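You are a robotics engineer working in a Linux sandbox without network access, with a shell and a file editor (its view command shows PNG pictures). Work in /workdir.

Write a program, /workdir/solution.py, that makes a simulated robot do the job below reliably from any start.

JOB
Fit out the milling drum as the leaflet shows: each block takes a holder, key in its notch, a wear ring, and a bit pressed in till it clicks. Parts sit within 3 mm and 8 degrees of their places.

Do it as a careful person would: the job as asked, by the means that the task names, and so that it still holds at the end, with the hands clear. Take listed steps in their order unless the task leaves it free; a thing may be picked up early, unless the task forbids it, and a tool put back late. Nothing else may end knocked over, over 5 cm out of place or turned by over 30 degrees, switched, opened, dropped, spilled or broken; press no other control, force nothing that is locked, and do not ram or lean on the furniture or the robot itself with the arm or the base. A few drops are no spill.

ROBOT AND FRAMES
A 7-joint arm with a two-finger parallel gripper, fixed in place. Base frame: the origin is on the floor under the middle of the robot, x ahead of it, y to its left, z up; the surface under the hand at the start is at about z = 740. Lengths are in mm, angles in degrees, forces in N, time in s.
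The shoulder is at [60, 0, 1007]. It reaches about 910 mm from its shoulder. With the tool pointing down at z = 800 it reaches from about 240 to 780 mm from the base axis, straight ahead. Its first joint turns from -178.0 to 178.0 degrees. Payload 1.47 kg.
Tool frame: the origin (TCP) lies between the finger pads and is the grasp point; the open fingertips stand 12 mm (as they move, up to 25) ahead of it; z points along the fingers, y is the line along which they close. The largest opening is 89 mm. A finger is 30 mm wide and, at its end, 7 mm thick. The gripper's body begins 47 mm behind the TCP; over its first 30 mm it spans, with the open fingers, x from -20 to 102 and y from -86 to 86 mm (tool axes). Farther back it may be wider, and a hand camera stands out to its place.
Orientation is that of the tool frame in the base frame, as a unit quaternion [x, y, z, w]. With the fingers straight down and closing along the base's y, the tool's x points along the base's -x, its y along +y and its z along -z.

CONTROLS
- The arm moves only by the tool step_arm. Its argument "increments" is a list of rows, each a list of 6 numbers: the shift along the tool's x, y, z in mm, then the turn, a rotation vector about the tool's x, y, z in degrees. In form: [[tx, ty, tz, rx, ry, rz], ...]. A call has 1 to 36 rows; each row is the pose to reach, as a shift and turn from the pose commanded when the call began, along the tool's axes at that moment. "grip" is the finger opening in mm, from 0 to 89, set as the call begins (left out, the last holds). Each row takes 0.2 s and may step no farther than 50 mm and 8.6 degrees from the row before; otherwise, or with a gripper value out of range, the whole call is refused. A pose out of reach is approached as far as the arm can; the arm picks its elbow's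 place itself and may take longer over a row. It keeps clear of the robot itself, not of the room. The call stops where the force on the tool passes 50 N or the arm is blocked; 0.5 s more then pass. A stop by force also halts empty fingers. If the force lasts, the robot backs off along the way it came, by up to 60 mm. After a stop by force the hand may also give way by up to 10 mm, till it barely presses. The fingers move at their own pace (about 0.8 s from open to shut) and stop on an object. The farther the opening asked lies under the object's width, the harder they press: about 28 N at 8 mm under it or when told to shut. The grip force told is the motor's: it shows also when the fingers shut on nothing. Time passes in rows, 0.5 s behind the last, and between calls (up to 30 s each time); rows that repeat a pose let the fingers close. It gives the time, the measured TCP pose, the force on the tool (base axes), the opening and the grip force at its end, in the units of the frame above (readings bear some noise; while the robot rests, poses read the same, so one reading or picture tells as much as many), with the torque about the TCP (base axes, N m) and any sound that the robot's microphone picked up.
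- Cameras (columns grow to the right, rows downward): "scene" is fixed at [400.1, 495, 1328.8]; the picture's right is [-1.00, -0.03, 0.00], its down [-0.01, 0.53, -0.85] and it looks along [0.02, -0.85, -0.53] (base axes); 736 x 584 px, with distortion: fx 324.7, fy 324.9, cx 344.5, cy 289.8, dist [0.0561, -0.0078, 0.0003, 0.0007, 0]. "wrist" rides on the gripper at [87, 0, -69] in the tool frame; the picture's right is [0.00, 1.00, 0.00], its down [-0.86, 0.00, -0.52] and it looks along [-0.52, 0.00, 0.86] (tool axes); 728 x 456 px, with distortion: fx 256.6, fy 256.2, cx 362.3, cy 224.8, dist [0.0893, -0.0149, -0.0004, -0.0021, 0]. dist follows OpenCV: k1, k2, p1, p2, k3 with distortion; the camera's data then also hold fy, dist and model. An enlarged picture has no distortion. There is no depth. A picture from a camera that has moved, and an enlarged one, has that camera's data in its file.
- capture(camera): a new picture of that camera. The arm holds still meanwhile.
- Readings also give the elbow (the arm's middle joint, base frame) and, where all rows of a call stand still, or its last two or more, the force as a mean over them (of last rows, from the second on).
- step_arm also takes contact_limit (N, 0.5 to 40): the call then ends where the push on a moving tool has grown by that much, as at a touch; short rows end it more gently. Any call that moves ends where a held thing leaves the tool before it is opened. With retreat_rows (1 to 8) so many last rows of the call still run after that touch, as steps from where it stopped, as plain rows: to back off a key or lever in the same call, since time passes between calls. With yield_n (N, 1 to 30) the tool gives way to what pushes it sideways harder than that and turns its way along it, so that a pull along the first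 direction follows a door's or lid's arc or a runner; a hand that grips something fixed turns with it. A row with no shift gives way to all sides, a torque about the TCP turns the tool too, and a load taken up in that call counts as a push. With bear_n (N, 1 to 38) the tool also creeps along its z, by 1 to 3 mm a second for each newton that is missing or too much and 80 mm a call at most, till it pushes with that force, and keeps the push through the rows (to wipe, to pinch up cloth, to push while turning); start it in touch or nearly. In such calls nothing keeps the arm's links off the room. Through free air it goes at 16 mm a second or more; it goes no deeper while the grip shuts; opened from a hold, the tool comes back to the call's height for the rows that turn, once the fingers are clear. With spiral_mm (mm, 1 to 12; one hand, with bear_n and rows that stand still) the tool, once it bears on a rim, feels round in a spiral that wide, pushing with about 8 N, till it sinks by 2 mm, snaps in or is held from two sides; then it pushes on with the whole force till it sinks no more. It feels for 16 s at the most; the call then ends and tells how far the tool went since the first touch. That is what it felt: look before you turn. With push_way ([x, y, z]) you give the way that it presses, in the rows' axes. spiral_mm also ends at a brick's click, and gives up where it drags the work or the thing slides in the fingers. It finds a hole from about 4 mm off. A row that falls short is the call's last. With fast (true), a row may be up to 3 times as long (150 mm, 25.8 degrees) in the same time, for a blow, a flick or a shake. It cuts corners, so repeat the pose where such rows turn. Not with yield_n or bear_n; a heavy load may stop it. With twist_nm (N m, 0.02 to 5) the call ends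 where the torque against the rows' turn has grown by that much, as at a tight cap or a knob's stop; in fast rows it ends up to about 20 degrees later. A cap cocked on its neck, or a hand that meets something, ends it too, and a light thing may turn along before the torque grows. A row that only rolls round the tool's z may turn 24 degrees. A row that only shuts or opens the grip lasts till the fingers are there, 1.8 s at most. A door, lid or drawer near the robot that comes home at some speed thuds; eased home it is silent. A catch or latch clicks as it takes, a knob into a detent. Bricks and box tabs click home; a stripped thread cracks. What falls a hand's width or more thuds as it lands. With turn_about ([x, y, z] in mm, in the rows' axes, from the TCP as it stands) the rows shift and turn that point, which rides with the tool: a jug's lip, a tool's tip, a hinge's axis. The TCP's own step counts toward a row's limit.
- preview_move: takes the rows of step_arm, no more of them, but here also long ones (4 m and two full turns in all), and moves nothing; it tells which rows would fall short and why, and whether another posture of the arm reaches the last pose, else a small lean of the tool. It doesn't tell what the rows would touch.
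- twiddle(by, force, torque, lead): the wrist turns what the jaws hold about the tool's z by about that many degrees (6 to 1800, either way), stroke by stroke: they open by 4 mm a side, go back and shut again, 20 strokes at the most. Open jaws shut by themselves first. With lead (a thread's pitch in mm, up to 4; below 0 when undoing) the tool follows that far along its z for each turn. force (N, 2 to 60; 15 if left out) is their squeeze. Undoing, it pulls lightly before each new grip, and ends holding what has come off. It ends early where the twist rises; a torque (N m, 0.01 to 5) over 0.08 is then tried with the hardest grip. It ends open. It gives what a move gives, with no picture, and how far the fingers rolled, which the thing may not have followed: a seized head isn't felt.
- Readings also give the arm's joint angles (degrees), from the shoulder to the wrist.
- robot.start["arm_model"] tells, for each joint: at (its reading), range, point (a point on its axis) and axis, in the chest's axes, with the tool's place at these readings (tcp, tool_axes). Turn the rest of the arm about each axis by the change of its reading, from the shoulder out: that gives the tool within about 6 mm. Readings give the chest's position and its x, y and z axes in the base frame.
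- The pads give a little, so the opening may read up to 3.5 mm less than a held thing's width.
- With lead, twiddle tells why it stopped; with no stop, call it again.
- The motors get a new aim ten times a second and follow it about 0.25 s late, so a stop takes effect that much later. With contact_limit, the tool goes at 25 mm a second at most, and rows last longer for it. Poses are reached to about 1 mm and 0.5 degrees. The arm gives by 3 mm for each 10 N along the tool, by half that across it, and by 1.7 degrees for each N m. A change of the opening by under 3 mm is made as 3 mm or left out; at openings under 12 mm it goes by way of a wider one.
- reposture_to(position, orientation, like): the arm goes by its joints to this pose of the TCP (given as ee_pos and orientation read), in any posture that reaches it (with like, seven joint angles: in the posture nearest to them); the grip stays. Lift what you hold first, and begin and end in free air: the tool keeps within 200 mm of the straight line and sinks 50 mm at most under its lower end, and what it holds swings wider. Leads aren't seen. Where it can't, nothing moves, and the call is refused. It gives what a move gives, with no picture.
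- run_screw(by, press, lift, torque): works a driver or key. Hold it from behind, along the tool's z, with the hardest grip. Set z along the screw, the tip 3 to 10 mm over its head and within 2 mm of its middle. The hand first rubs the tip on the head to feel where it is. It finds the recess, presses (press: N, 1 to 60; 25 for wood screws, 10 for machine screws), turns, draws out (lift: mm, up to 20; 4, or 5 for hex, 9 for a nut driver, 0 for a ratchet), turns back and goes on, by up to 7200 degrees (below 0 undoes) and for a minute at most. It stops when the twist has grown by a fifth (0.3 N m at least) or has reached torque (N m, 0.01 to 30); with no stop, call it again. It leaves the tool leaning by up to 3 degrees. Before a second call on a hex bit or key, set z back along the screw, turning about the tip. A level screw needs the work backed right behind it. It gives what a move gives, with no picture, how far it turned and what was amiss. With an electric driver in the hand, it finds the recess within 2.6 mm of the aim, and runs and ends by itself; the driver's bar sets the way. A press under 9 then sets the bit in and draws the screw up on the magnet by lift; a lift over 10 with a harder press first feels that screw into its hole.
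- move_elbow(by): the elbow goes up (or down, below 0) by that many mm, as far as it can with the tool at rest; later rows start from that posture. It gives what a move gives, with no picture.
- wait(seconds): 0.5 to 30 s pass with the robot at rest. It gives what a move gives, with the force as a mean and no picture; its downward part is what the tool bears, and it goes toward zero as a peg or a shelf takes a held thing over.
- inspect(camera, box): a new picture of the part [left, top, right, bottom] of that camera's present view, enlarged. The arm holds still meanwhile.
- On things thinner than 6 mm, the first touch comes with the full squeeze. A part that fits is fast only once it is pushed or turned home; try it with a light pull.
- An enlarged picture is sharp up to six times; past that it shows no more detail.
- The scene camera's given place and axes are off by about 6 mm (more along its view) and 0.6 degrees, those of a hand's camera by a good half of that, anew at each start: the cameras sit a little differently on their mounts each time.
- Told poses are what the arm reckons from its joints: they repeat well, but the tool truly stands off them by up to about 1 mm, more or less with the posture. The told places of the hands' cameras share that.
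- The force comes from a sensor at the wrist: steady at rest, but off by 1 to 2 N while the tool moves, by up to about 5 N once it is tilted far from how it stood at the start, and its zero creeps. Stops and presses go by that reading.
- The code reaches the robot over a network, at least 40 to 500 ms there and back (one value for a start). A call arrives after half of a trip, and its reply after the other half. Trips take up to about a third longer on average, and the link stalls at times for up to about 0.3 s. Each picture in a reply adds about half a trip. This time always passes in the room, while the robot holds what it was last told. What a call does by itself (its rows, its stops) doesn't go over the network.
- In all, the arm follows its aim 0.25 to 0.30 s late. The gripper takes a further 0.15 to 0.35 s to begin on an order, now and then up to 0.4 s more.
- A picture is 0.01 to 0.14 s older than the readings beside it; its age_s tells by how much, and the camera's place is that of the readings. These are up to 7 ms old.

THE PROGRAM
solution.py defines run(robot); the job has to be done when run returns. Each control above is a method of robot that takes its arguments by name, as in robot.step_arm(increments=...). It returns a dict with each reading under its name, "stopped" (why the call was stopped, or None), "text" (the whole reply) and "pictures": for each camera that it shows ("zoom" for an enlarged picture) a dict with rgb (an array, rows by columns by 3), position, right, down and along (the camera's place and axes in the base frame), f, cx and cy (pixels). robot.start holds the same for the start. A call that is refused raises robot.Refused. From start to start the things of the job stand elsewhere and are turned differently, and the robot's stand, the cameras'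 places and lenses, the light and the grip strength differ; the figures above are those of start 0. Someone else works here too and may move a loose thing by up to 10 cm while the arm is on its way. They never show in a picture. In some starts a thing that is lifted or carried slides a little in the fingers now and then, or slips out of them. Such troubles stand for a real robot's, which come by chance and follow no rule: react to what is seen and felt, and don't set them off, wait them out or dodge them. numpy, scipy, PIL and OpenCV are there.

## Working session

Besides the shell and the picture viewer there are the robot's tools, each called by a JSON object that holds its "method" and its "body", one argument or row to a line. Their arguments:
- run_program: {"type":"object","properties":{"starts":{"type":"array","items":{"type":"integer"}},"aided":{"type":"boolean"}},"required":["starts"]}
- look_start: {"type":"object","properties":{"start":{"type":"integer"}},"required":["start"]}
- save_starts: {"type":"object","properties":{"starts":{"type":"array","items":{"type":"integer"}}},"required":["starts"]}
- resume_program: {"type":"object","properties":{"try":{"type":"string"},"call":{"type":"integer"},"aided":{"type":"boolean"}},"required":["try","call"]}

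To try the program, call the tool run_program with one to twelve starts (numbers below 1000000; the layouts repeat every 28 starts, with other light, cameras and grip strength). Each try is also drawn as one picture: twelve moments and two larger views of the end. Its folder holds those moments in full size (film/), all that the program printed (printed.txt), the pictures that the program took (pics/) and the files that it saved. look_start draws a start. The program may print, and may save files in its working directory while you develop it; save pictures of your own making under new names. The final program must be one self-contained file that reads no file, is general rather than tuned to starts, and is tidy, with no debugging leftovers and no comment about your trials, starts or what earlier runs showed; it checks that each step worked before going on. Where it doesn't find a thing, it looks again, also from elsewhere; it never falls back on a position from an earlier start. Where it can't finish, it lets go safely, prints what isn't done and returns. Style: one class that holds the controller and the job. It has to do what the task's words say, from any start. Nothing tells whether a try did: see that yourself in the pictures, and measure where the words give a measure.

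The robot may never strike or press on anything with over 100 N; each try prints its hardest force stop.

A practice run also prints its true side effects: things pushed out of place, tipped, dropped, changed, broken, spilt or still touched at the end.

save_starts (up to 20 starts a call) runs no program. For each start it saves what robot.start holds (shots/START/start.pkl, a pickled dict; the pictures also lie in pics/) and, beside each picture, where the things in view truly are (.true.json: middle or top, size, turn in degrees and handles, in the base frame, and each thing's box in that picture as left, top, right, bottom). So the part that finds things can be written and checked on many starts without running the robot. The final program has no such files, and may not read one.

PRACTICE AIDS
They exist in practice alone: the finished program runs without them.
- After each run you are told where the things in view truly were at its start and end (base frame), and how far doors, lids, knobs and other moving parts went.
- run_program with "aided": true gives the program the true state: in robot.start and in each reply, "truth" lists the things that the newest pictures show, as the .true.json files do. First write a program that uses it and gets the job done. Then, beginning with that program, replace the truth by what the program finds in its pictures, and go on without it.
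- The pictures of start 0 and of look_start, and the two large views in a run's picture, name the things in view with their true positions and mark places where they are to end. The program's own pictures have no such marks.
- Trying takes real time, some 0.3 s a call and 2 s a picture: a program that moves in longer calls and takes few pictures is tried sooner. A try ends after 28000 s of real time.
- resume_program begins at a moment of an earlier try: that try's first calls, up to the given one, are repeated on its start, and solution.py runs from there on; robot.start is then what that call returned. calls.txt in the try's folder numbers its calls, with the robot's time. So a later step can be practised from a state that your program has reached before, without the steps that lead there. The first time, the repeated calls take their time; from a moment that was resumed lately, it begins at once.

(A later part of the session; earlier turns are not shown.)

```bash
cd /workdir/dev; cat p8_job.py p7_hand.py
```

```text
    # ------------------------------------------------------------ the job

    def fitted(self, kind, block):
        return next((t for t in self.things if t.kind == kind and t.block == block), None)

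    def done(self, kind, block):
        thing = self.fitted(kind, block)
        return thing is not None and thing.home

    def check_fitted(self, things):
        """Looks closely at these parts to learn whether they sit in their seats."""
        seats = [self.seat(thing.kind, thing.block) for thing in things]
        middles = np.array([apply(seat, Z * MIDDLE[t.kind]) for t, seat in zip(things, seats)])
        views = self.close_look(middles.mean(0), 2, 35 + 30 * len(things))
        for thing, seat, middle in zip(things, seats, middles):
            model = self.model(thing.kind, middle, thing)
            starts = [thing.pose, *seat @ pose(np.outer(np.arange(0, TRAVEL[thing.kind], 4), Z))]
            T, mark = self.best_fit(starts, model, views, (3, 2.5, 2, 1.5, 1), [0.5, 0.5, 0.1, 1, 1, 1])
            if mark < GOOD and thing.kind == 'ring':
                T, mark = self.second_thoughts('ring', seat, model, views)
            x, y, z = (apply(T, Z * MIDDLE[thing.kind]) - middle) @ seat[:3, :3]
            tilt = angle(T[:3, 2], seat[:3, 2])
            self.note('check', thing.kind, thing.block, mark, np.round([x, y, z], 1), tilt)
            if mark < FAINT:
                raise Lost(f"the {thing.kind} isn't in its seat", thing)
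            thing.pose, thing.home = T, np.hypot(x, y) < 3.5 and z < 2.5 and tilt < 6
            if not thing.home:
                # A bit has to be pressed on: pulling at it would lift its holder out.
                thing.block = thing.block if thing.kind == 'bit' else None
                raise Trouble(f"the {thing.kind} doesn't sit right")

    def check_drum(self):
        """Looks over the topmost fitted part of each block, two blocks at a time."""
        for pair in ((3, 2), (1, 0)):
            stacks = [[self.fitted(kind, block) for kind in PARTS if self.fitted(kind, block)]
                      for block in pair]
            tops = [stack[-1] for stack in stacks if stack and stack[-1].home]
            if tops:
                self.check_fitted(tops)

    def look_round(self, near=None):
        """Looks for the parts that are missing: first about this spot, then all over the bench."""
        if near is not None:
            self.find_things(self.survey(near))
        if near is None or any(self.missing(kind) for kind in PARTS):
            views = self.survey()
            self.forget(*self.loose(*SHAPES))
            self.find_things(views)
            self.suspect_rings()
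        self.note('found', [self.missing(kind) for kind in PARTS])

    def advance(self, kind, block):
        """Takes the next step towards this block's part of this kind."""
        if self.fitted(kind, block):
            return self.press(self.fitted(kind, block))
        if not self.loose(kind):
            self.look_round()
            raise Trouble(f'had to look for a {kind}')
        plan = self.choose(kind, block)
        if not plan.thing.examined:
            return self.examine(plan.thing)
        self.note('plan', plan)
        if plan.act == 'shove':
            return self.shove(plan)
        self.take(plan)
        return self.fit_held(plan, block) if plan.act == 'fit' else self.put_down(plan)

    def free_hand(self):
        """Puts the held part down in the open, by feel, however it hangs in the fingers."""
        plan = self.put_down_plan()
        if plan.cost < np.inf:
            goal = plan.goal @ plan.grip
        else:
            spots = self.free_spots(self.held)
            if not spots:
                raise Trouble('found no open place on the bench')
            goal = frame(spots[0][0] + 40 * Z, -Z, spots[0][0] - self.shoulder)
        self.travel(pose(Z * 100) @ goal, self.bench + 320, goal)
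        self.lower(pose(Z * (self.bench - goal[2, 3])) @ goal)

    def lay_down(self):
        """Lowers what is still held straight down, and lets go where it comes to rest."""
        if self.held is not None:
            with suppress(Lost):
                self.lower(pose(Z * (self.bench - self.tool[2, 3])) @ self.tool)

    def recover(self, trouble):
        """Gets back to an empty hand and to known places for all things."""
        for _ in range(3):
            print(f'Setback: {trouble}.')
            try:
                if isinstance(trouble, Lost):
                    spot = self.middle(trouble.thing)
                    self.forget(trouble.thing)
                    self.look_round(spot)
                    if spot[2] > self.bench + 70:
                        self.sound_up_to = None
                elif self.held is not None:
                    self.free_hand()
                return
            except Trouble as further:
                trouble = further
        self.lay_down()

    def next_job(self):
        """The kind of part and the block that are next in the leaflet's order, if any is left."""
        for stage, kind in enumerate(PARTS):
            blocks = [block for block in range(len(BLOCKS)) if self.setbacks[kind][block] < 6
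                      and not self.done(kind, block) and all(self.done(k, block) for k in PARTS[:stage])]
            if blocks:
                return kind, min(blocks, key=lambda block: self.setbacks[kind][block] // 3)
        return 'end', None

    def fit_all(self):
        """Works till the drum is done, and looks it over between stages and after a fall."""
        for _ in range(160):
            kind, block = self.next_job()
            self.checkpoint(f'{kind} {block}')
            try:
                if self.sound_up_to != kind:
                    self.check_drum()
                    self.sound_up_to = kind
                if block is None:
                    return
                self.advance(kind, block)
            except (Trouble, self.robot.Refused) as trouble:
                if block is not None:
                    self.setbacks[kind][block] += 1
                self.recover(trouble)

    def withdraw(self):
        """Empties the hand, lifts it clear and opens it."""
        self.lay_down()
        top = self.raised(self.tool, self.bench + 340, self.joints)
        self.follow([pose(Z * 60) @ self.tool if top is None else top[0]])
        self.set_grip(89)

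    def checkpoint(self, *a):
        pass

    def take_stock(self):
        """Finds the drum and all that lies about it."""
        views = self.find_drum()
        self.find_things(self.survey() + views[1:])
        self.suspect_rings()
        self.note('found', [self.missing(kind) for kind in PARTS])

    def work(self):
        try:
            self.take_stock()
            self.fit_all()
        except (Trouble, self.robot.Refused) as trouble:
            print(f'Giving up: {trouble}.')
        with suppress(Trouble, self.robot.Refused):
            self.withdraw()
        undone = [f'the {kind} of block {block + 1}' for kind in PARTS
                  for block in range(len(BLOCKS)) if not self.done(kind, block)]
        print('Not done: ' + ', '.join(undone) + '.' if undone else 'The drum is fitted out.')

    # ------------------------------------------------------------ looking at one part

    @staticmethod
    def middle(thing):
        return apply(thing.pose, Z * MIDDLE[thing.kind])

    def refit(self, thing, views, reaches=(4, 3, 2, 1.5, 1), stiffness=0.0):
        """Refines a part's pose in these pictures; returns how well they bear it out."""
        model = self.model(thing.kind, self.middle(thing), thing, keyed=thing.keyed)
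        T = self.fit(thing.pose, model, views, reaches, stiffness + np.r_[np.zeros(5), not thing.keyed])
        mark = self.agreement(T, model, views)
        self.note('refit', thing.kind, mark, inverse(thing.pose) @ T)
        if mark > SURE:
            thing.pose = self.settled(thing.kind, T)
        return mark

    def examine(self, thing):
        """Looks closely at a loose part for its exact pose, and for a holder's key."""
        views = self.close_look(self.middle(thing), 3 if thing.kind == 'holder' else 2)
        thing.keyed = False
        if self.refit(thing, views) < GOOD:
            model = self.model(thing.kind, self.middle(thing), thing)
            T, mark = self.second_thoughts(thing.kind, thing.pose, model, views)
            self.note('second thoughts', mark, inverse(thing.pose) @ T)
            if mark < SURE:
                raise Lost(f"the {thing.kind} isn't where it was", thing)
            thing.pose = self.settled(thing.kind, T)
        if thing.kind == 'holder':
            for _ in range(3):
                self.find_key(thing, views)
                guess = thing.pose[:3, 0]
                views += self.close_look(self.middle(thing), 1, facing=guess + 0.5 * Z)
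                if self.refit(thing, views[-1:], (1,), 1e3) < FAINT:
                    raise Lost("the holder isn't where it was", thing)
                lead = self.find_key(thing, views)
                self.note('key', lead, angle(guess, thing.pose[:3, 0]))
                if lead > 5 and angle(guess, thing.pose[:3, 0]) < 45:
                    break
            else:
                raise Lost("couldn't make out the holder's key", thing)
            thing.keyed = True
            self.refit(thing, views, (2, 1.5, 1, 1))
        thing.examined = True

    def look_in_hand(self, view):
        """Measures how the part sits in the fingers; returns how far it has slid or turned."""
        thing = self.held
        T = self.tool @ thing.in_hand
        start = frame(apply(T, Z * MIDDLE[thing.kind]), T[:3, 2], np.cross(self.tool[:3, 1], T[:3, 2]))
        inner = inverse(start) @ T
        whole = self.model(thing.kind, start[:3, 3], thing, keyed=thing.keyed)

        def model(F, view):
            return whole(F @ inner, view)

        reaches, stiffness = (3, 2, 1.5, 1, 0.7, 0.7), [0.1, 0.3, 0.1, 3, 0.05, 0.3]
        F, mark = self.best_fit(start @ pose(np.outer((0, -5, 5), Z)), model, [view], reaches, stiffness)
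        for pitches in (np.arange(-30, 31, 10), np.outer(np.arange(40, 131, 10), (1, -1)).ravel()):
            if mark < GOOD + 0.05:
                starts = [pose(self.tool[:3, :3] @ (x, 0, z)) @ start @ spin(Y, pitch)
                          for x, z, pitch in product((-12, -6, 0, 6, 12), (-6, 0, 6, 12, 18), pitches)]
                F, mark = max((F, mark), self.best_fit(starts, model, [view], (4,) + reaches, stiffness),
                              key=lambda found: found[1])
        slide = inverse(start) @ F
        self.note('in hand', mark, slide)
        self.show(view, model(F, view))
        if mark < SURE + 0.08:
            raise Trouble(f"couldn't make out the {thing.kind} in the fingers")
        thing.in_hand = inverse(self.tool) @ F @ inner
        return max(np.linalg.norm(slide[:3, 3]), np.linalg.norm(turn_of(slide)))

    def look_at_seat(self, view, block):
        """The shift by which the place for the held part lies off its reckoned place."""
        held, face = self.held, self.drum @ BLOCKS[block]
        hiding = placed(self.tool @ held.in_hand, SHAPES[held.kind] + SHAPES['key'] * held.keyed) + [
            s for t in self.things if t.block not in (None, block) for s in placed(t.pose, SHAPES[t.kind])]
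        below = [(self.model(t.kind, face[:3, 3], t), inverse(face) @ t.pose)
                 for t in self.things if t.block == block]

        def model(F, view):
            edges = np.vstack([whole(F @ inner, view) for whole, inner in below]
                              or [self.drum_edges(F @ inverse(BLOCKS[block]), view)])
            edges = edges[np.linalg.norm(edges[:, :3] - F[:3, 3], axis=1) < 70]
            return edges[self.in_sight(view, edges[:, :3], hiding, -0.5)]

        F = self.fit(face, model, [view], (3, 2, 1.5, 1, 0.7), [0.5, 0.5, 3, 300, 300, 300])
        mark = self.agreement(F, model, [view])
        self.note('seat', mark, inverse(face) @ F)
        self.show(view, model(F, view))
        return F @ inverse(face) if mark > SURE else np.eye(4)

    def show(self, *a):
        pass

    # ------------------------------------------------------------ taking and putting down

    def spare_opening(self, tool, way, width, solids):
        """The widest opening round a part of this width that the things beside it allow."""
        path = pose(np.outer([0, 12, 30], way)) @ tool
        for opening in (width + 24, width + 18, width + 13):
            points = self.hand_points(opening)
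            if min(gap(apply(path, points), solids).min() - 3,
                   apply(tool, points)[:, 2].min() - self.bench - 1) > 0:
                return opening
        return width + 8

    def approach(self, plan, way):
        """Takes the hand to 55 mm short of the plan's grip, and returns that grip's present pose."""
        thing = plan.thing
        goal = thing.pose @ plan.grip
        self.travel(pose(55 * way) @ goal, then=goal)
        view = self.photograph(apply(thing.pose, SURFACE[thing.kind] * (1.6, 1.6, 1)))
        in_view = len(self.model(thing.kind, self.middle(thing), thing)(thing.pose, view)) > 25
        if in_view and self.refit(thing, [view], (3, 2, 1.5, 1), np.r_[2, 2, 2, 3, 3, 3]) < FAINT:
            self.mishaps.append(goal)
            raise Lost(f"the {thing.kind} isn't where it was", thing)
        return thing.pose @ plan.grip

    def take(self, plan):
        """Grips a part and lifts it a little."""
        thing = plan.thing
        goal = thing.pose @ plan.grip
        way = self.way_out(goal, plan.width, self.obstacles(thing))
        opening = self.spare_opening(goal, way, plan.width, self.obstacles(thing))
        self.set_grip(opening)
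        goal = self.approach(plan, way)
        self.follow([pose(40 * way) @ goal, goal], 5, contact_limit=4)
        self.note('down', inverse(goal) @ self.tool, self.reply['stopped'])
        arrived, thing.examined = self.offset(goal) < 2.5, False
        if arrived:
            self.set_grip(0)
            self.note('grip', self.opening, plan.width, self.reply['force'])
        if not arrived or not (-1.6 if thing.keyed else -4) < self.opening - plan.width < 1.5:
            self.mishaps.append(goal)
            self.set_grip(opening)
            self.follow([pose(55 * way) @ goal], 8)
            raise Trouble(f"the fingers didn't get a true hold of the {thing.kind}")
        thing.in_hand = inverse(self.tool) @ thing.pose
        thing.in_hand[1, 3] += (inverse(plan.grip) - thing.in_hand)[1] @ (0, 0, MIDDLE[thing.kind], 1)
        thing.width, self.held = self.opening, thing
        self.follow([pose(self.lift()) @ self.tool], 6)
        self.note('lift', self.opening, self.reply['force'], self.reply['stopped'])

    def lift(self):
        """The shift that frees the held part: up, along a bore, or aslant from under a ledge."""
        T, solids = self.tool @ self.held.in_hand, self.obstacles()
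        if T[2, 2] > 0.7 and gap(T[None, :3, 3], solids)[0] < -3:
            return 50 * T[:3, 2]
        ways = np.vstack([Z] + [Z + level(np.arange(0, 360, 45)) * slant for slant in (0.4, 0.8)])
        path = pose(np.multiply.outer([15, 30, 45, 60, 75], ways)) @ self.tool
        room = self.room(path, self.moving_points(), solids, 8).min(0)
        room[np.isinf(self.postures(path[-1], self.joints)[1])] -= 20
        return 30 * Z if room[0] > 0 else 75 * ways[room.argmax()]

    def let_go(self, way):
        """Opens the fingers and draws the hand back."""
        thing, self.held = self.held, None
        thing.pose = self.tool @ thing.in_hand
        self.set_grip(self.spare_opening(self.tool, way, self.opening + 2, self.obstacles(thing)))
        self.follow([pose(way * 55) @ self.tool], 10)

    def view_of_held(self, *more):
        thing = self.held
        return self.photograph(np.vstack([apply(self.tool @ thing.in_hand, (
            SURFACE[thing.kind] * (1.3, 1.3, 1.15) - 8 * Z)), *more]))

    def lower(self, goal):
        """Lowers the held part till it rests on something, and leaves it there."""
        self.follow([goal], 2, contact_limit=3)
        self.note('lowered', inverse(goal) @ self.tool, self.reply['stopped'])
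        self.let_go(self.way_out(self.tool, self.opening, self.obstacles()))

    def put_down(self, plan):
        """Puts the held part down on the bench."""
        thing = self.held
        for _ in range(3):
            self.travel(pose(Z * 30) @ plan.goal @ inverse(thing.in_hand), then=plan.goal @ plan.grip)
            if self.look_in_hand(self.view_of_held()) < 10:
                goal = plan.goal @ inverse(thing.in_hand)
                self.follow([pose(Z * 12) @ goal], 10)
                return self.lower(pose(Z * -4) @ goal)
            self.follow([pose(Z * 40) @ self.tool], 10)
            plan = self.put_down_plan()
            if plan.cost == np.inf:
                break
        raise Trouble(f'the {thing.kind} turned in the fingers')

    def shove(self, plan):
        """Pushes a part over the bench with the shut fingers."""
        thing = plan.thing
        self.set_grip(0)
        goal = self.approach(plan, Z)
        self.follow([pose(Z * 35) @ goal, goal], 4, contact_limit=3)
        self.note('down', inverse(goal) @ self.tool, self.reply['stopped'])
        if self.offset(goal) < 2.5:
            self.follow([pose(plan.way * (plan.length + 5)) @ goal], 3, contact_limit=7)
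            self.note('shoved', (self.tool - goal)[:3, 3].round(), self.reply['force'], self.reply['stopped'])
        gone = (self.tool - goal)[:3, 3] @ plan.way - 5
        if gone < 10:
            self.mishaps.append(goal)
        thing.pose, thing.examined = pose(plan.way * max(gone, 0)) @ thing.pose, False
        back = pose(plan.way * -2.5 * (gone > 0)) @ self.tool
        self.follow([back, pose(Z * 55) @ back], 8)

    # ------------------------------------------------------------ fitting

    def held_at(self, seat, height, roll=0.0):
        """The tool pose that has the held part this far out of its seat."""
        return seat @ pose(Z * height, Z * roll) @ inverse(self.held.in_hand)

    def short_of(self, seat):
        """How far the held part still stands out of its seat."""
        return (inverse(seat) @ self.tool @ self.held.in_hand)[2, 3]

    def line_up(self, seat, block):
        """Brings the held part just before its seat; returns the seat as measured there."""
        thing, hover = self.held, TRAVEL[self.held.kind] + 16
        for _ in range(3):
            self.travel(self.held_at(seat, hover),
                        then=self.held_at(seat, overhang(thing.kind, inverse(thing.in_hand))))
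            view = self.view_of_held(apply(seat, barrel((32, TRAVEL[thing.kind]))))
            slid = self.look_in_hand(view)
            if thing.keyed and abs(self.opening - thing.width) > 1.5:
                raise Trouble('the holder rolled in the fingers')
            if slid < 4.5:
                return self.look_at_seat(view, block) @ seat
            seats, costs = self.fittings(thing, block, inverse(thing.in_hand)[None],
                                         np.array([self.opening]))
            if costs[0] == np.inf:
                break
            seat = seats[0]
        raise Trouble(f'the {thing.kind} slid too far in the fingers')

    def slide_in(self, seat):
        """Slides the held part into its seat by feel; returns whether it is safe to let go of."""
        kind = self.held.kind
        entry, end = TRAVEL[kind], overhang(kind, inverse(self.held.in_hand)) - 3
        self.follow([self.held_at(seat, entry + 7)], 5)
        met = self.follow([self.held_at(seat, end)], 1.5, contact_limit=7)
        self.note('in', inverse(seat) @ self.tool @ self.held.in_hand, self.reply['force'])
        if met and self.short_of(seat) > entry - 3.5:
            way = -seat[:3, 2] @ self.tool[:3, :3]
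            self.read(self.robot.step_arm(increments=[[0.0] * 6], bear_n=8, spiral_mm=5,
                                          push_way=way.tolist()))
            self.note('spiral', inverse(seat) @ self.tool @ self.held.in_hand, self.reply['stopped'])
            seat = seat @ pose((inverse(seat) @ self.tool @ self.held.in_hand)[:3, 3] * (1, 1, 0))
            if self.short_of(seat) > entry - 3.5:
                return False
        if kind == 'bit':
            met = self.follow([self.held_at(seat, end - 4)], 1.2, contact_limit=26, yield_n=2) or met
            self.note('push', inverse(seat) @ self.tool @ self.held.in_hand, end + 3, self.reply['force'], self.clicked())
            return bool(met or self.clicked()) and self.short_of(seat) < RETAINED + 2
        if self.short_of(seat) > 1.5:
            self.follow([self.held_at(seat, end)], 1.5, contact_limit=12, yield_n=2)
            self.note('on', inverse(seat) @ self.tool @ self.held.in_hand, self.reply['force'])
        rest = self.short_of(seat)
        if kind == 'holder' and 5 < rest < 16:
            # The key rests on the block's face: feel to both sides for the notch.
            for roll in np.outer(np.arange(3, 25, 3), (1, -1)).ravel():
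                self.follow([self.held_at(seat, rest + 3, roll)], 2)
                self.follow([self.held_at(seat, end, roll)], 1.5, contact_limit=6)
                self.note('notch', roll, self.short_of(seat))
                if self.short_of(seat) < rest - 3:
                    self.follow([self.held_at(seat, end, roll)], 1.5, contact_limit=10, yield_n=2)
                    break
        return self.short_of(seat) < min(5, entry / 2)

    def clicked(self):
        return any(word in ' '.join(self.sounds) for word in ('snap', 'click'))

    def fit_held(self, plan, block):
        """Puts the held part into its seat and lets go of it."""
        thing, axis = self.held, plan.goal[:3, 2]
        try:
            for _ in range(3):
                seat = self.line_up(plan.goal, block)
                self.sounds.clear()
                if self.slide_in(seat):
                    break
                self.follow([pose(axis * (TRAVEL[thing.kind] + 16 - self.short_of(seat))) @ self.tool], 5)
            else:
                raise Trouble(f"the {thing.kind} wouldn't go into its seat")
        except Lost:
            if np.linalg.norm((thing.pose - plan.goal)[:3, 3]) > 110:
                raise
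            self.set_grip(50)
            self.follow([pose(axis * 55) @ self.tool], 10)
            thing.block, thing.home, self.sound_up_to = block, False, None
            return self.check_fitted([thing])
        self.let_go(axis)
        thing.block, thing.clicked = block, self.clicked()
        thing.home = thing.kind != 'bit' or (
            thing.clicked and overhang('bit', inverse(thing.in_hand)) < 0.8)
        view = self.photograph(apply(thing.pose, SURFACE[thing.kind] * (1.5, 1.5, 1)))
        if self.refit(thing, [view], (3, 2, 1.5, 1), np.r_[1, 1, 2, 1, 1, 1]) < SURE:
            self.check_fitted([thing])
        elif thing.home:
            thing.pose = plan.goal

    def press(self, thing):
        """Pushes a bit home with the shut fingertips, till it clicks."""
        seat = self.seat('bit', thing.block)
        axis, tip = seat[:3, 2], apply(thing.pose, Z * 97)
        left = (tip - apply(seat, Z * 97)) @ axis
        # The tip sags towards the notch, so the fingertips' long side should run that way.
        rolls, leans = np.arange(0, 360, 30), np.array([0, -12, 12, -24, 24])[:, None]
        tools = (frame(tip, axis, seat[:3, 0]) @ spin(Z, rolls) @ spin(Y, 180 + leans)
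                 @ pose(-Z * fingertip(0)))
        costs = (self.rate(pose(-left * axis) @ tools, 0, axis, self.obstacles(thing), left + 25)
                 + np.abs(leans) / 8 + 2 * np.abs(level(rolls)[:, 1]))
        start = tools.reshape(-1, 4, 4)[costs.argmin()]
        goal = pose(-left * axis) @ start
        self.travel(pose(25 * axis) @ start, then=goal)
        self.set_grip(0)
        self.sounds.clear()
        for limit, depth in ((25, 7), (38, 13), (40, 15)):
            self.follow([pose(-depth * axis) @ goal], 1.5, contact_limit=limit, yield_n=1.5)
            short = (self.tool - goal)[:3, 3] @ axis
            self.note('press', short, self.sounds, self.reply['force'], inverse(goal) @ self.tool)
            thing.clicked = thing.clicked or self.clicked()
            if thing.clicked or short < -4:
                break
            self.follow([pose(8 * axis) @ self.tool], 4)
        self.follow([pose(25 * axis) @ start], 10)
        if thing.clicked:
            thing.pose, thing.home = seat, True
        else:
            self.mishaps.append(goal)
            self.check_fitted([thing])
```

```bash
cd /workdir/dev; cat p5_find.py
```

```text
    # ------------------------------------------------------------ finding the loose things

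    @staticmethod
    def outline(kind, eye, keyed=False):
        """A thing's edges in its own frame, as far as it doesn't hide them from this place."""
        edges = [EDGES[kind]] + [KEY_EDGES] * keyed
        for piece in PROFILES.get(kind, ()):
            for (r0, z0), (r1, z1) in zip(piece, piece[1:]):
                side = (r0 + (r1 - r0) * (eye[2] - z0) / (z1 - z0)) / (np.hypot(*eye[:2]) + 1e-6)
                if z1 - z0 > 4 and abs(side) < 0.97 and kind != 'ring':
                    edges += [line(r0 * out + Z * z0, r1 * out + Z * z1, int((z1 - z0) / 4) + 1)
                              for out in level(heading(eye) + np.degrees(np.arccos(side)) * np.array([1, -1]))]
        edges = np.vstack(edges)
        rays = edges[:, :3] - eye
        return edges[first_hit(eye, unit(rays), SHAPES[kind] + SHAPES['key'] * keyed, 0.25)
                     > np.linalg.norm(rays, axis=1)]

    def model(self, kind, near, *ignored, keyed=False):
        """The function that gives the visible edges of such a thing, if it lies about there."""
        others = [s for s in self.obstacles(*ignored)
                  if np.linalg.norm(s.middle - near) < s.radius + 200]

        def edges(T, view):
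            found = moved(T, self.outline(kind, apply(inverse(T), view.camera[:3, 3]), keyed))
            return found[self.in_sight(view, found[:, :3], view.hand + others, 1.0)]
        return edges

    def settled(self, kind, T):
        """The pose, raised as far as needed for the thing not to sink into the bench."""
        lowest = min(apply(T, s.corners)[:, 2].min() for s in SHAPES[kind])
        return pose(Z * max(0, self.bench - lowest)) @ T

    def add(self, kind, T):
        thing = SimpleNamespace(kind=kind, pose=self.settled(kind, T), keyed=False, examined=False,
                                block=None, home=False, clicked=False)
        self.things.append(thing)
        return thing

    def forget(self, *things):
        self.things = [t for t in self.things if not any(t is other for other in things)]

    def loose(self, *kinds):
        return [t for t in self.things if t.kind in kinds and t.block is None]

    def missing(self, kind):
        return len(BLOCKS) - sum(t.kind == kind for t in self.things)

    def grid(self, pitch, heights):
        """Points over the bench, as an array by height, x and y of the drum's frame."""
        z, x, y = np.meshgrid(heights, np.arange(BENCH_X[0] - 50, BENCH_X[1], pitch),
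                              np.arange(*BENCH_Y, pitch), indexing='ij')
        return apply(self.drum, np.stack([x, y, z], -1)).astype(np.float32)

    def rays(self, view, step=4):
        """The directions of every so many pixels of an enlarged picture."""
        rows, columns = np.indices(view.rgb.shape[:2])[:, step // 2::step, step // 2::step] - 0.5
        lens = view.lens
        return unit(np.stack([columns - lens['cx'], rows - lens['cy'], 0 * rows + lens['f']], -1)
                    @ view.camera[:3, :3].T)

    def depth(self, view, solids):
        """For each pixel, the distance of the nearest of these solids, with their rims widened."""
        ways = self.rays(view)
        far = first_hit(view.camera[:3, 3], ways.reshape(-1, 3), solids).reshape(ways.shape[:2])
        far = ndimage.minimum_filter(np.minimum(far, 5000), 2).astype(np.float32)
        return cv2.resize(far, view.rgb.shape[1::-1], interpolation=cv2.INTER_NEAREST)

    def on_bench(self, view):
        """Which pixels look at the bench top."""
        ways, eye = self.rays(view), view.camera[:3, 3]
        spots = eye + ways * ((self.bench - eye[2]) / np.minimum(ways[..., 2:], -1e-3))
        x, y, _ = np.moveaxis(apply(inverse(self.drum), spots), -1, 0)
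        inside = (x > BENCH_X[0] + 4) & (x < BENCH_X[1]) & (y > BENCH_Y[0]) & (y < BENCH_Y[1])
        return cv2.resize(inside.astype(np.uint8), view.rgb.shape[1::-1],
                          interpolation=cv2.INTER_NEAREST) > 0

    def tones(self, view):
        """How much brighter and how much bluer than the bench's wood each pixel is (logarithms)."""
        tone = np.log(cv2.GaussianBlur(view.rgb.astype(np.float32), (0, 0), 1.0) + 6)
        bare = self.on_bench(view) & (self.depth(view, view.hand + self.obstacles()) > 4000)
        warm = bare & (tone[..., 0] - tone[..., 2] > 0.4)
        if warm.mean() > 0.1 or self.wood is None:
            self.wood = np.median(tone[warm if warm.any() else bare], axis=0)
        tone -= self.wood
        return tone[..., 1], tone[..., 2] - tone[..., 0]

    def edge_layer(self, views, height, pitch=2.0):
        """The pictures' edges laid onto a level plane and averaged, as doubled-angle vectors."""
        plane = self.grid(pitch, [height])[0]
        total, count = np.zeros(plane.shape[:2], np.complex64), np.zeros(plane.shape[:2])
        for view in views:
            lab = self.sample(view, cv2.GaussianBlur(view.lab, (0, 0), 0.7), plane)
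            slope = np.gradient(lab, axis=0) + 1j * np.gradient(lab, axis=1)
            doubled = (slope ** 2).sum(-1)
            doubled *= 1 / (np.abs(doubled) + 4)
            hidden = self.sample(view, self.depth(view, view.hand + self.obstacles()), plane)
            seen = np.isfinite(doubled) & (
                hidden > np.linalg.norm(plane - view.camera[:3, 3], axis=-1) - 5)
            total[seen] += doubled[seen]
            count += seen
        return plane, total / (count + 0.3)

    @staticmethod
    def match_edges(layer, edges, pitch=2.0):
        """How well these level edges match the layer, for each place of their origin."""
        half = int(np.abs(edges[:, :2]).max() / pitch) + 3
        kernel = np.zeros((2 * half + 1,) * 2, np.complex64)
        np.add.at(kernel, tuple((edges[:, :2] / pitch).round().astype(int).T + half),
                  -(edges[:, 3] + 1j * edges[:, 4]) ** 2 / len(edges))
        return sum(cv2.filter2D(part(layer).astype(np.float32), -1, part(kernel).copy(),
                                borderType=cv2.BORDER_CONSTANT) for part in (np.real, np.imag))

    def nearest_views(self, views, spot, count=4):
        """The pictures that show this spot best."""
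        def cost(view):
            at = self.pixels(view.camera, view.lens, spot[None])[0]
            outside = (at < 10).any() or (at > np.array(view.rgb.shape[1::-1]) - 10).any()
            hidden = not self.in_sight(view, spot[None] + 8 * Z, view.hand + placed(self.drum, DRUM))
            return np.linalg.norm(view.camera[:3, 3] - spot) + 1e4 * (outside or hidden)
        return [view for view in sorted(views, key=cost)[:count] if cost(view) < 1e4]

    def find_leaflet(self, views):
        plane = self.grid(5, [2])[0]
        layers = []
        for view in views:
            bright, blue = self.tones(view)
            layers.append(self.sample(view, soft(bright, 0.05, 0.1) * soft(blue, 0.3, 0.1), plane))
        white = (np.nansum(layers, 0) / np.maximum(np.isfinite(layers).sum(0), 1)).astype(np.float32)
        local = np.stack([*np.mgrid[-260:261:5, -260:261:5], np.zeros((105, 105))], -1)
        best = 0.15, None
        for yaw in range(-40, 41, 2):
            x, y, _ = np.moveaxis(apply(spin(Z, -yaw), local), -1, 0)
            band = (np.abs(x) < 25) & (np.abs(y) < 250)
            template = band * np.where((x > 0) & (np.abs(y) < 210), 1, -1) / (band.sum() * 0.42)
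            match = cv2.filter2D(white, -1, template.astype(np.float32), borderType=cv2.BORDER_CONSTANT)
            at = np.unravel_index(match.argmax(), match.shape)
            if match[at] > best[0]:
                best = match[at], frame(plane[at] - 2 * Z, Z, self.drum[:3, :3] @ level(yaw))
        if best[1] is not None:
            self.add('leaflet', self.fit(best[1], self.model('leaflet', best[1][:3, 3]), views,
                                         (10, 7, 4, 3), [0, 0, 1e3, 1e5, 1e5, 0]))

    def find_stand(self, kind, views):
        height = STANDS[kind][1]
        plane, layer = self.edge_layer(views, height)
        matches = np.array([self.match_edges(layer, moved(spin(Z, yaw), EDGES[kind]))
                            for yaw in range(0, 90, 2)])
        turn, *at = np.unravel_index(matches.argmax(), matches.shape)
        T = frame(plane[tuple(at)] - Z * height, Z, self.drum[:3, :3] @ level(2 * turn))
        model, views = self.model(kind, T[:3, 3]), self.nearest_views(views, plane[tuple(at)])
        T = self.fit(T, model, views, (4, 3, 2), [0, 0, 1, 1e4, 1e4, 0])
        if self.agreement(T, model, views) > 0.4:
            self.add(kind, T)

    def find_rings(self, views, heights):
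        rims = np.vstack([circle(r, 0, 3 * int(r)) for r, _ in RIMS['ring']])
        for height in heights:
            if not self.missing('ring'):
                break
            plane, layer = self.edge_layer(views, height)
            match = self.match_edges(layer, rims)
            peaks = np.argwhere((match == ndimage.maximum_filter(match, 11)) & (match > 0.14))
            for at in sorted(map(tuple, peaks), key=lambda at: -match[at])[:8]:
                if self.missing('ring'):
                    self.try_part('ring', [pose(plane[at] - 10 * Z)], views)

    def suspect_rings(self):
        """Takes a missing ring to be what props up a lying part, till a close look tells."""
        for thing in self.loose('bit', 'holder'):
            x, y, z = self.middle(thing)
            propped = 2.5 < z - self.bench - PROFILES[thing.kind][1][0][0] < 14
            rim = EDGES['ring'][:, :3] * 0.7 + (x, y, self.bench)
            if self.missing('ring') and propped and gap(rim, self.obstacles(thing)).min() > 0:
                self.add('ring', pose((x, y, self.bench)))

    def evidence(self, views, points):
        """For each point, how the pictures speak for a holder, a bit's head or steel there (to 1)."""
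        pro, con = np.zeros((2, *points.shape[:-1], 3), np.float32)
        known = self.obstacles()
        for view in views:
            bright, blue = self.tones(view)
            far = self.depth(view, view.hand + known)
            grey, paint = soft(blue, 0.3, 0.1), soft(blue, 1.05, 0.15)
            dark = soft(bright, -0.85, -0.15)
            like = np.dstack([np.maximum(dark, grey * soft(bright, 0.1, -0.1)) * (1 - paint), paint,
                              np.maximum(dark, grey) * (1 - paint)])
            plain = (far > 4000) & self.on_bench(view)
            telling = np.dstack([np.maximum(plain, 0.3 * dark),
                                 np.maximum(far > 4000, soft(bright, -0.1, 0.15)), plain])
            like, telling, far = (self.sample(view, image.astype(np.float32), points, 0.0)
                                  for image in (like, like * telling, far))
            seen = (far > np.linalg.norm(points - view.camera[:3, 3], axis=-1))[..., None]
            pro += seen * telling
            con += seen * (1 - like)
        return (pro - 1.5 * con) / (pro + con + 0.5)

    def find_bodies(self, views):
        """Finds holders and bits where the pictures agree on dark or on blue matter."""
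        pitch = 5.0
        points = self.grid(pitch, np.arange(2, 175, pitch))
        score = self.evidence(views, points)
        to_cell = pose(-points[0, 0, 0] @ self.drum[:3, :3]) @ frame(0 * Z, Z, X)
        to_cell[:3, :3] = self.drum[:3, :3].T
        for kind, channel in (('bit', 1), ('holder', 0)):
            blob = ndimage.uniform_filter(score[..., channel], 6 if kind == 'holder' else 5)
            for _ in range(10):
                at = np.unravel_index(blob.argmax(), blob.shape)
                if not self.missing(kind) or blob[at] < 0.05:
                    break
                thing = self.try_part(kind, self.guesses(kind, points[at], score, to_cell, pitch), views)
                blob[np.linalg.norm(points - points[at], axis=-1) < 24] = -1
                if thing:
                    taken = gap(points, placed(thing.pose, SHAPES[kind]))
                    blob[taken < 14] = -1
                    score[taken < 1] = -1

    def guesses(self, kind, spot, score, to_cell, pitch):
        """The poses about this spot in which such a part best fills the space that speaks for it."""
        if kind == 'holder':
            probes = [(barrel((18, 39), (18, 56), (18, 73))[::3], 0, 1.0),
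                      (barrel((10, 4), (10, 18))[::4], 0, 0.6)]
            centre = 56
        else:
            probes = [(barrel((15, 47), (14, 62), (7, 78))[::3], 1, 1.0),
                      (barrel((6, 4), (6, 18), (6, 32))[::4], 2, 0.6)]
            centre = 59
        ways = np.vstack([np.sin(np.radians(tilt)) * level(np.linspace(0, 360, count, False))
                          + np.cos(np.radians(tilt)) * Z for tilt, count in (
            (0, 1), (20, 8), (45, 14), (70, 20), (90, 24), (110, 20), (135, 14), (160, 8), (180, 1))])
        shifts = box(*[np.arange(-10, 11, 5)] * 2, np.arange(-20, 21, 5))
        found = []
        for way in ways:
            T = frame(spot - centre * way, way, (0.3, 0.7, 0.1))
            marks = -0.05 * np.maximum(0, self.bench - 3 - apply(T, SURFACE[kind])[:, 2].min()
                                       - shifts[:, 2])
            for probe, channel, weight in probes:
                cells = (apply(to_cell, apply(T, probe) + shifts[:, None]) / pitch).reshape(-1, 3)
                marks += weight * ndimage.map_coordinates(
                    score[..., channel], cells.T[[2, 0, 1]], order=1, mode='nearest'
                ).reshape(len(shifts), -1).mean(1)
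            found.append((marks.max(), pose(shifts[marks.argmax()]) @ T))
        starts = []
        for _, T in sorted(found, key=lambda entry: -entry[0]):
            if len(starts) < 7 and all(angle(T[:3, 2], S[:3, 2]) > 22 for S in starts):
                starts.append(T)
        upright = [T for _, T in (found[0], found[-1])]
        return starts + upright

    def second_thoughts(self, kind, T, model, views):
        """The best fit of a part in about this place, be it shifted, reversed or standing."""
        if kind == 'ring':
            starts = [T @ pose(Z * z, way * tilt) for z in (-5, 0, 5)
                      for way, tilt in [(Z, 0)] + list(product(level(np.arange(0, 360, 60)), [18]))]
        else:
            spot = apply(T, Z * MIDDLE[kind])
            starts = [frame(spot + shift - MIDDLE[kind] * way, way, (0.3, 0.7, 0.1))
                      for way in (T[:3, 2], -T[:3, 2], Z, -Z)
                      for shift in 8 * np.vstack([0 * Z, np.eye(3), -np.eye(3)])]
        return self.best_fit(starts, model, views, (6, 4, 4, 3, 2, 2), [0, 0, 0, 0, 0, 1])

    def try_part(self, kind, starts, views):
        """Fits such a part from these poses, and keeps it if the pictures bear it out."""
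        spot = apply(starts[0], Z * MIDDLE[kind])
        views = self.nearest_views(views, spot)
        if len(views) < 2:
            return None
        model = self.model(kind, spot)
        if kind == 'ring':
            T, mark = self.best_fit(starts, model, views, (3, 2.5, 2), [0, 0, 0.2, 1, 1, 1])
        else:
            T, mark = self.best_fit(starts, model, views, (8, 6, 5, 4, 3, 2, 2), [0, 0, 0, 0, 0, 1])
        if 0.25 < mark < GOOD:
            T, mark = self.second_thoughts(kind, T, model, views)
        inside = apply(T, SURFACE[kind] * (0.6, 0.6, 1))
        clash = np.minimum(gap(inside, self.obstacles()), inside[:, 2] - self.bench).min()
        known = any(np.linalg.norm(self.middle(t) - apply(T, Z * MIDDLE[kind])) < 20
                    for t in self.things if t.kind == kind)
        self.note('try', kind, mark, clash)
        return self.add(kind, T) if mark > SURE and clash > -5 and not known else None

    def find_key(self, thing, views, rolls=np.arange(0, 360, 3)):
        """Turns a holder's frame to where its key shows; returns by how much that place leads."""
        poses = thing.pose @ spin(Z, rolls)
        others = self.obstacles(thing)
        marks = np.zeros(len(rolls))
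        for view in views:
            edges, owner = [], []
            for k, T in enumerate(poses):
                eye = apply(inverse(T), view.camera[:3, 3])
                rays = KEY_EDGES[:, :3] - eye
                shown = first_hit(eye, unit(rays), SHAPES['holder'] + SHAPES['key'],
                                  0.25) > np.linalg.norm(rays, axis=1)
                edges.append(moved(T, KEY_EDGES[shown]))
                owner += [k] * shown.sum()
            edges = np.vstack(edges)
            shown = self.in_sight(view, edges[:, :3], view.hand + others, 1.0)
            if shown.any():
                e = self.seek(view, edges[shown], 1.6)
                np.add.at(marks, np.array(owner)[shown][e.inside],
                          e.clear * np.exp(-0.5 * (e.shift / 0.8) ** 2) - 0.3)
        best = marks.argmax()
        thing.pose = poses[best]
        return marks[best] - marks[np.abs(wrap(rolls - rolls[best])) > 35].max(initial=0)

    def note(self, *a):
        pass

    def find_things(self, views):
        """Adds those things to the known ones that are missing and that the pictures show."""
        if not self.loose('leaflet'):
            self.find_leaflet(views)
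        for kind in STANDS:
            if not self.loose(kind):
                self.find_stand(kind, views)
        if self.missing('holder') or self.missing('bit'):
            self.find_bodies(views)
        self.find_rings(views, (10, 20, 46, 50))
```

```bash
cd /workdir/dev; cat p6_plan.py
```

```text
    # ------------------------------------------------------------ planning

    def seat(self, kind, block):
        return self.drum @ BLOCKS[block] @ pose(Z * SEAT[kind])

    def rate(self, tools, openings, ways, solids, depth=55.0):
        """What it costs to bring the hand to each of these poses from `depth` mm along its way;
        infinite where the arm can't get there or the hand has no room."""
        shape = tools.shape[:-2]
        ways = np.broadcast_to(ways, shape + (3,)).reshape(-1, 3)
        openings = np.broadcast_to(openings, shape).ravel().round()
        tools = tools.reshape(-1, 4, 4)
        corners = np.vstack([c for c, _ in hand_pieces(openings.max())])
        live = np.flatnonzero((tools[:, 2, 2] < -0.2)
                              & (apply(tools, corners)[..., 2].min(1) > self.bench - 3))
        costs = np.full(len(tools), np.inf)
        if len(live):
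            joints, strain = self.postures(tools[live])
            costs[live] = strain + self.postures(pose(depth * ways[live]) @ tools[live], joints)[1]
            elbow, wrist = np.moveaxis(self.forward(joints)[1][:, [3, 5], None], 1, 0)
            forearm = wrist + np.linspace(0, 1, 8)[:, None] * (elbow - wrist)
            room = gap(forearm, solids, 70).min(1)
            costs[live] += np.where(room < 52, np.inf, (70 - room) / 4)
        for opening in np.unique(openings):
            points = self.hand_points(opening)
            body = points[:, 2] < -35
            for back in (0, 0.2 * depth, 0.55 * depth, depth):
                live = np.flatnonzero(np.isfinite(costs) & (openings == opening))
                if len(live):
                    world = apply(pose(back * ways[live]) @ tools[live], points)
                    room = gap(world, solids, 16)
                    fingers = room[:, ~body].min(1)
                    rest = np.minimum(room, world[..., 2] - self.bench)[:, body].min(1)
                    blocked = (fingers < 0.5) | (rest < 2) | (world[..., 2].min(1) < self.bench + 0.9)
                    room = np.maximum(0, np.minimum(fingers, rest - 6))
                    costs[live] += np.where(blocked, np.inf, 0.8 / (1 + room / 2) ** 1.5
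                                            + 0.7 * np.maximum(0, 6.5 - rest))
        for failed in self.mishaps:
            costs += 3 * ((np.linalg.norm(tools[:, :3, 3] - failed[:3, 3], axis=1) < 15)
                          & (angle(tools[:, :3, 2], failed[:3, 2]) < 20)
                          & (np.abs(tools[:, :3, 1] @ failed[:3, 1]) > 0.93))
        return costs.reshape(shape)

    def rate_grips(self, tools, widths, solids):
        """What it costs to bring the opened hand to each of these poses, by either way."""
        upward, backward = ways_out(tools)
        openings = np.broadcast_to(widths, tools.shape[:-2]) + 8
        costs = self.rate(tools, openings, upward, solids)
        other = np.isinf(costs) & (angle(upward, backward) > 10)
        if other.any():
            costs[other] = 1 + self.rate(tools[other], openings[other], backward[other], solids)
        return costs

    def way_out(self, tool, width, solids):
        """The better way for the opened hand to come to this pose or to leave it."""
        ways = ways_out(tool)
        return ways[np.argmin(self.rate(np.array([tool, tool]), width + 8, ways, solids) + (0, 1))]

    def lying_on(self, thing, ignored=()):
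        """The loose parts that weigh this one down."""
        body = apply(thing.pose, np.vstack([SURFACE[thing.kind], EDGES[thing.kind][:, :3]]))
        above = body + np.multiply.outer([8, 16, 28], Z)[:, None]
        return [t for t in self.loose('holder', 'bit', thing.kind)
                if not any(t is other for other in (thing, *ignored))
                and gap(above, placed(t.pose, SHAPES[t.kind])).min() < -3]

    def picks(self, thing, at=None, ignored=(), under=()):
        """The grips on a part, with what it costs to take it by each where it lies."""
        T = thing.pose if at is None else at
        first_roll = heading(T[2, :3]) if abs(T[2, 2]) < 0.9 else 0
        for between in (0, 5, 10):
            poses, widths, costs = grips(thing.kind, first_roll + between)
            if at is None and self.lying_on(thing, (*ignored, *under)):
                return poses, widths, costs + np.inf
            tools = T @ poses
            costs = costs + self.rate_grips(tools, widths, self.obstacles(thing, *ignored))
            if costs.min() < np.inf:
                break
        return poses, widths, costs + 1.5 * np.abs(tools[..., 2, 1])

    def fittings(self, thing, block, poses, widths):
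        """For each of these grips, the cheapest pose of the part in its seat, and its cost."""
        seat = self.seat(thing.kind, block)
        seats = seat @ spin(Z, [0] if thing.kind == 'holder' else np.arange(0, 360, 15))
        short = overhang(thing.kind, poses)
        tools = pose(np.outer(short, seat[:3, 2]))[:, None] @ seats @ poses[:, None]
        costs = self.rate(tools, widths[:, None] + 8, seat[:3, 2], self.obstacles(thing))
        return seats[costs.argmin(1)], costs.min(1) + np.where(short < RETAINED, short / 6, np.inf)

    def direct_plan(self, thing, block, picks):
        """The cheapest way to take a part and fit it with one grip."""
        poses, widths, costs = picks
        if thing.kind == 'holder':
            chosen = np.isfinite(costs)
        else:
            chosen = np.isfinite(costs) & (np.arange(costs.shape[1]) == costs.argmin(1)[:, None])
        if not chosen.any():
            return NO_PLAN
        seats, more = self.fittings(thing, block, poses[chosen], widths[chosen])
        best = np.argmin(costs[chosen] + more)
        return SimpleNamespace(cost=(costs[chosen] + more)[best], grip=poses[chosen][best],
                               width=widths[chosen][best], goal=seats[best], thing=thing, act='fit')

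    def free_spots(self, thing, count=5):
        """Open places on the bench within easy reach, with a cost for each."""
        spots = self.grid(20, [0])[0].reshape(-1, 3).astype(float)
        edge = apply(inverse(self.drum), spots)[:, 0] - BENCH_X[0]
        room = np.min([gap(spots + Z * z, self.obstacles(thing), 120) for z in (5, 35)], 0)
        distance = np.linalg.norm((spots - self.shoulder)[:, :2], axis=1)
        costs = ((120 - room) / 25 + np.maximum(0, 150 - edge) / 40 + np.abs(distance - 450) / 120
                 + np.linalg.norm(spots - thing.pose[:3, 3], axis=1) / 400)
        costs[(edge < 70) | (room < 45)] = np.inf
        found = []
        while len(found) < count and np.isfinite(costs.min()):
            found.append((spots[costs.argmin()], costs.min()))
            costs[np.linalg.norm(spots - found[-1][0], axis=1) < 90] = np.inf
        return found

    def rests(self, thing, spot, grip):
        """The poses in which a part held by this grip can be put down there, with their costs."""
        bearings = heading(spot - self.shoulder) + np.arange(0, 360, 30)
        found = [(pose(spot, Z * bearing), 6.0 * (thing.kind == 'bit')) for bearing in bearings]
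        if thing.kind != 'ring':
            up = -grip[:3, 2] * (1, 1, 0)
            for bearing in bearings[3:10]:
                T = frame(spot, level(bearing), Z) @ spin(Z, -heading(up)) @ pose(-Z * MIDDLE[thing.kind])
                lowest = apply(T, np.vstack([SURFACE[thing.kind]] + [KEY] * thing.keyed))[:, 2].min()
                found.append((pose(Z * (self.bench - lowest)) @ T, 3.0 * (thing.kind == 'holder')
                              + angle(level(bearing), self.shoulder - spot) / 90))
        return found

    def regrip_plan(self, thing, block, picks):
        """The cheapest way to put a part down in the open, so that it can be fitted from there."""
        poses, widths, costs = picks
        rolls = costs.argmin(1)
        styles = [k for k in np.argsort(costs.min(1))[:14] if np.isfinite(costs[k].min())]
        options = [SimpleNamespace(cost=costs[k, rolls[k]] + spot_cost + rest_cost, goal=T, thing=thing, act='shift',
                                   grip=poses[k, rolls[k]], width=widths[k, rolls[k]])
                   for spot, spot_cost in self.free_spots(thing) for k in styles
                   for T, rest_cost in self.rests(thing, spot, poses[k, rolls[k]])]
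        if options:
            tools = np.array([o.goal @ o.grip for o in options])
            more = self.rate_grips(tools, [o.width for o in options], self.obstacles(thing))
            for option, cost in zip(options, more):
                option.cost += cost
        best = []
        for option in sorted(options, key=lambda o: o.cost):
            if len(best) < 4 and np.isfinite(option.cost) and all(
                    np.abs(o.goal - option.goal)[:3, 2:].max() > 0.1 for o in best):
                best.append(option)
        for option in best if block is not None else ():
            option.cost += min(15, self.direct_plan(thing, block, self.picks(thing, option.goal)).cost)
        return min(best, key=lambda o: o.cost, default=NO_PLAN)

    def put_down_plan(self):
        """The cheapest way to be rid of the held part, as it now sits in the fingers."""
        thing = self.held
        thing.pose = self.tool @ thing.in_hand
        grip = inverse(thing.in_hand)[None, None]
        return self.regrip_plan(thing, None, (grip, np.full((1, 1), self.opening), np.zeros((1, 1))))

    def hooks(self, ring):
        """The poses in which a corner of the shut fingers dips 6 mm into a ring's hole."""
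        turns = np.array([spin(level(bearing), tilt) @ spin(Z, roll) @ spin(Y, 180) for tilt, bearing, roll
                          in product((18, 28, 40), range(0, 360, 30), range(0, 360, 30))])
        tips = apply(turns, skin(box((-15.5, 15.5), (-7.5, 7.5), fingertip(0) - np.array([12, 0])), 1.5))
        lowest = tips[..., 2].min(1, keepdims=True)
        dipped = np.where((tips[..., 2] < lowest + 6)[..., None], tips[..., :2], np.nan)
        centre = (np.nanmin(dipped, 1) + np.nanmax(dipped, 1)) / 2
        fits = np.nanmax(np.linalg.norm(dipped - centre[:, None], axis=2), 1) < 12.5
        return (pose(self.middle(ring) - Z - np.c_[centre, lowest]) @ turns)[fits]

    def pushes(self, thing):
        """The ways to shove a ring or a lying part: poses of the shut fingers, the directions to
        push in, and for each pose a cost for how unsure the outcome is."""
        T = thing.pose
        if self.lying_on(thing) or (abs(T[2, 2]) < 0.8) == (thing.kind == 'ring'):
            return []
        if thing.kind == 'ring':
            return [(self.hooks(thing), level(np.arange(0, 360, 20)), 0)]
        radius, shank = PROFILES[thing.kind][0][-1]
        length, axis = PROFILES[thing.kind][-1][-1][1], unit(T[:3, 2] * (1, 1, 0))
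        side, own = np.cross(Z, axis), placed(T, SHAPES[thing.kind] + SHAPES['key'] * thing.keyed)
        fingers = np.vstack([skin(c, 6) for c, _ in hand_pieces(0)[:8:4]])
        leans = np.arange(-36, 37, 12)
        aside, roll, *lean = np.array(list(product((-6, 0, 6), range(0, 360, 30), leans, leans))).T
        local = (pose(np.outer(aside, Y), np.c_[lean[0], lean[1], 0 * roll]) @ spin(Z, roll)
                 @ pose(-Z * fingertip(0)))
        backs = np.arange(10, 70, 4)
        found = []
        for along, up, way, cost in (
                (0, -6, axis, 0), (shank, radius + 2.5, axis, 1), (50, -10, side, 2), (50, -10, -side, 2),
                (length, -8, -axis, 6 * (thing.kind == 'bit'))):
            spot = apply(T, Z * along) + Z * up
            tools = frame(spot, -Z, way) @ local
            tools = pose(np.outer(spot[2] - apply(tools, fingers)[..., 2].min(1), Z)) @ tools
            fine = self.room(pose(-14 * way) @ tools, self.hand_points(0, 3), self.obstacles(thing), 5) > -2
            if fine.any():
                path = pose(-np.outer(backs, way))[:, None] @ tools[fine]
                clear = gap(apply(path, fingers), own, 5).min(-1) > 4
                found.append((path[clear.argmax(0), np.arange(fine.sum())],
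                              level(heading(way) + np.array([-15, 0, 15])),
                              (cost + np.abs(aside) / 10 + 1.5 * (roll % 90 > 0))[fine]))
        return found

    def tightness(self, spot, solids):
        """How hemmed in or out of the way this spot is for the hand."""
        reach = np.linalg.norm((spot - self.shoulder)[:2])
        return ((90 - gap(spot + np.outer((0, 40, 80), Z), solids, 90)).mean() / 12
                + max(0, reach - 700, 300 - reach) / 30)

    def shove_plan(self, thing):
        """The cheapest way to shove a part out of a tight spot."""
        T, solids = thing.pose, self.obstacles(thing)
        body = apply(T, np.vstack([SURFACE[thing.kind], EDGES[thing.kind][:, :3]]))
        lengths, hand, options = np.arange(0, 101, 20), self.hand_points(0, 2), []
        for tools, ways, unsure in self.pushes(thing):
            first = (self.rate(tools, 0, Z, solids if thing.kind == 'ring' else self.obstacles())
                     + angle(tools[:, :3, 2], -Z) / 30 + unsure)
            few = [k for k in np.argsort(first)[:150] if first[k] < np.inf]
            for way in ways if few else ():
                path = pose(np.outer(lengths + 5, way))[:, None] @ tools[few]
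                least = np.minimum.accumulate(self.room(path, hand, solids, 10))
                costs = first[few] + np.where(least > 1, (10 - least) / 5, np.inf)
                for length, ends, cost in zip(lengths[1:], path[1:], costs[1:]):
                    room = gap(body + np.linspace(0, length, 12)[:, None, None] * way, solids, 10).min(1)
                    spot = self.middle(thing) + way * length
                    edge = apply(inverse(self.drum), spot)[0] - BENCH_X[0]
                    if room.min() < min(room[0], 0) - 2 or edge < 45 + 25 * np.min(unsure):
                        break
                    top = np.argsort(cost)[:12]
                    cost = cost[top] + self.rate(ends[top], 0, Z, solids) / 2
                    options.append(SimpleNamespace(
                        cost=cost.min() + length / 45 + self.tightness(spot, solids), thing=thing, act='shove',
                        way=way, length=length, grip=inverse(T) @ tools[few][top[cost.argmin()]]))
        best = NO_PLAN
        for option in sorted(options, key=lambda o: o.cost)[:16]:
            if option.cost < best.cost:
                option.cost += min(12, self.picks(thing, pose(option.way * option.length) @ T)[2].min())
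                best = min(best, option, key=lambda o: o.cost)
        return best

    def clearing_plan(self, thing, *waiting):
        """A plan that takes a loose part away from one that it keeps the fingers from."""
        def distance(other):
            return gap(apply(thing.pose, SURFACE[thing.kind]),
                       placed(other.pose, SHAPES[other.kind]), 90).min()

        near = sorted((t for t in self.loose(*PARTS) if distance(t) < 80
                       and not any(t is other for other in (thing, *waiting))), key=distance)
        blocking = self.lying_on(thing, waiting) or [
            t for t in near if np.isfinite(self.picks(thing, ignored=[t])[2]).any()] or near
        for other in blocking:
            plan = self.regrip_plan(other, None, self.picks(other, under=(thing, *waiting)))
            if plan.cost == np.inf:
                plan = self.shove_plan(other)
            if plan.cost == np.inf and len(waiting) < 2:
                plan = self.clearing_plan(other, thing, *waiting)
            if plan.cost < np.inf:
                return plan
        return NO_PLAN

    def choose(self, kind, block):
        """The next thing to do so that this block gets a part of this kind."""
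        parts = sorted(self.loose(kind), key=lambda t: (
            not t.examined, np.linalg.norm(t.pose[:3, 3] - self.seat(kind, block)[:3, 3])))
        picks, plans = [], []
        for thing in parts:
            picks.append(self.picks(thing))
            plans.append(self.direct_plan(thing, block, picks[-1]))
            if plans[-1].cost < 2.5 + thing.examined:
                return plans[-1]
        if cheapest(plans).cost > 7:
            plans += [self.regrip_plan(thing, block, p) for thing, p in zip(parts, picks)]
        if cheapest(plans).cost == np.inf:
            plans = [planner(thing) for planner in (self.shove_plan, self.clearing_plan) for thing in parts]
        if cheapest(plans).cost == np.inf:
            raise Lost(f'found no way to take a {kind}', parts[0])
        return cheapest(plans)
```

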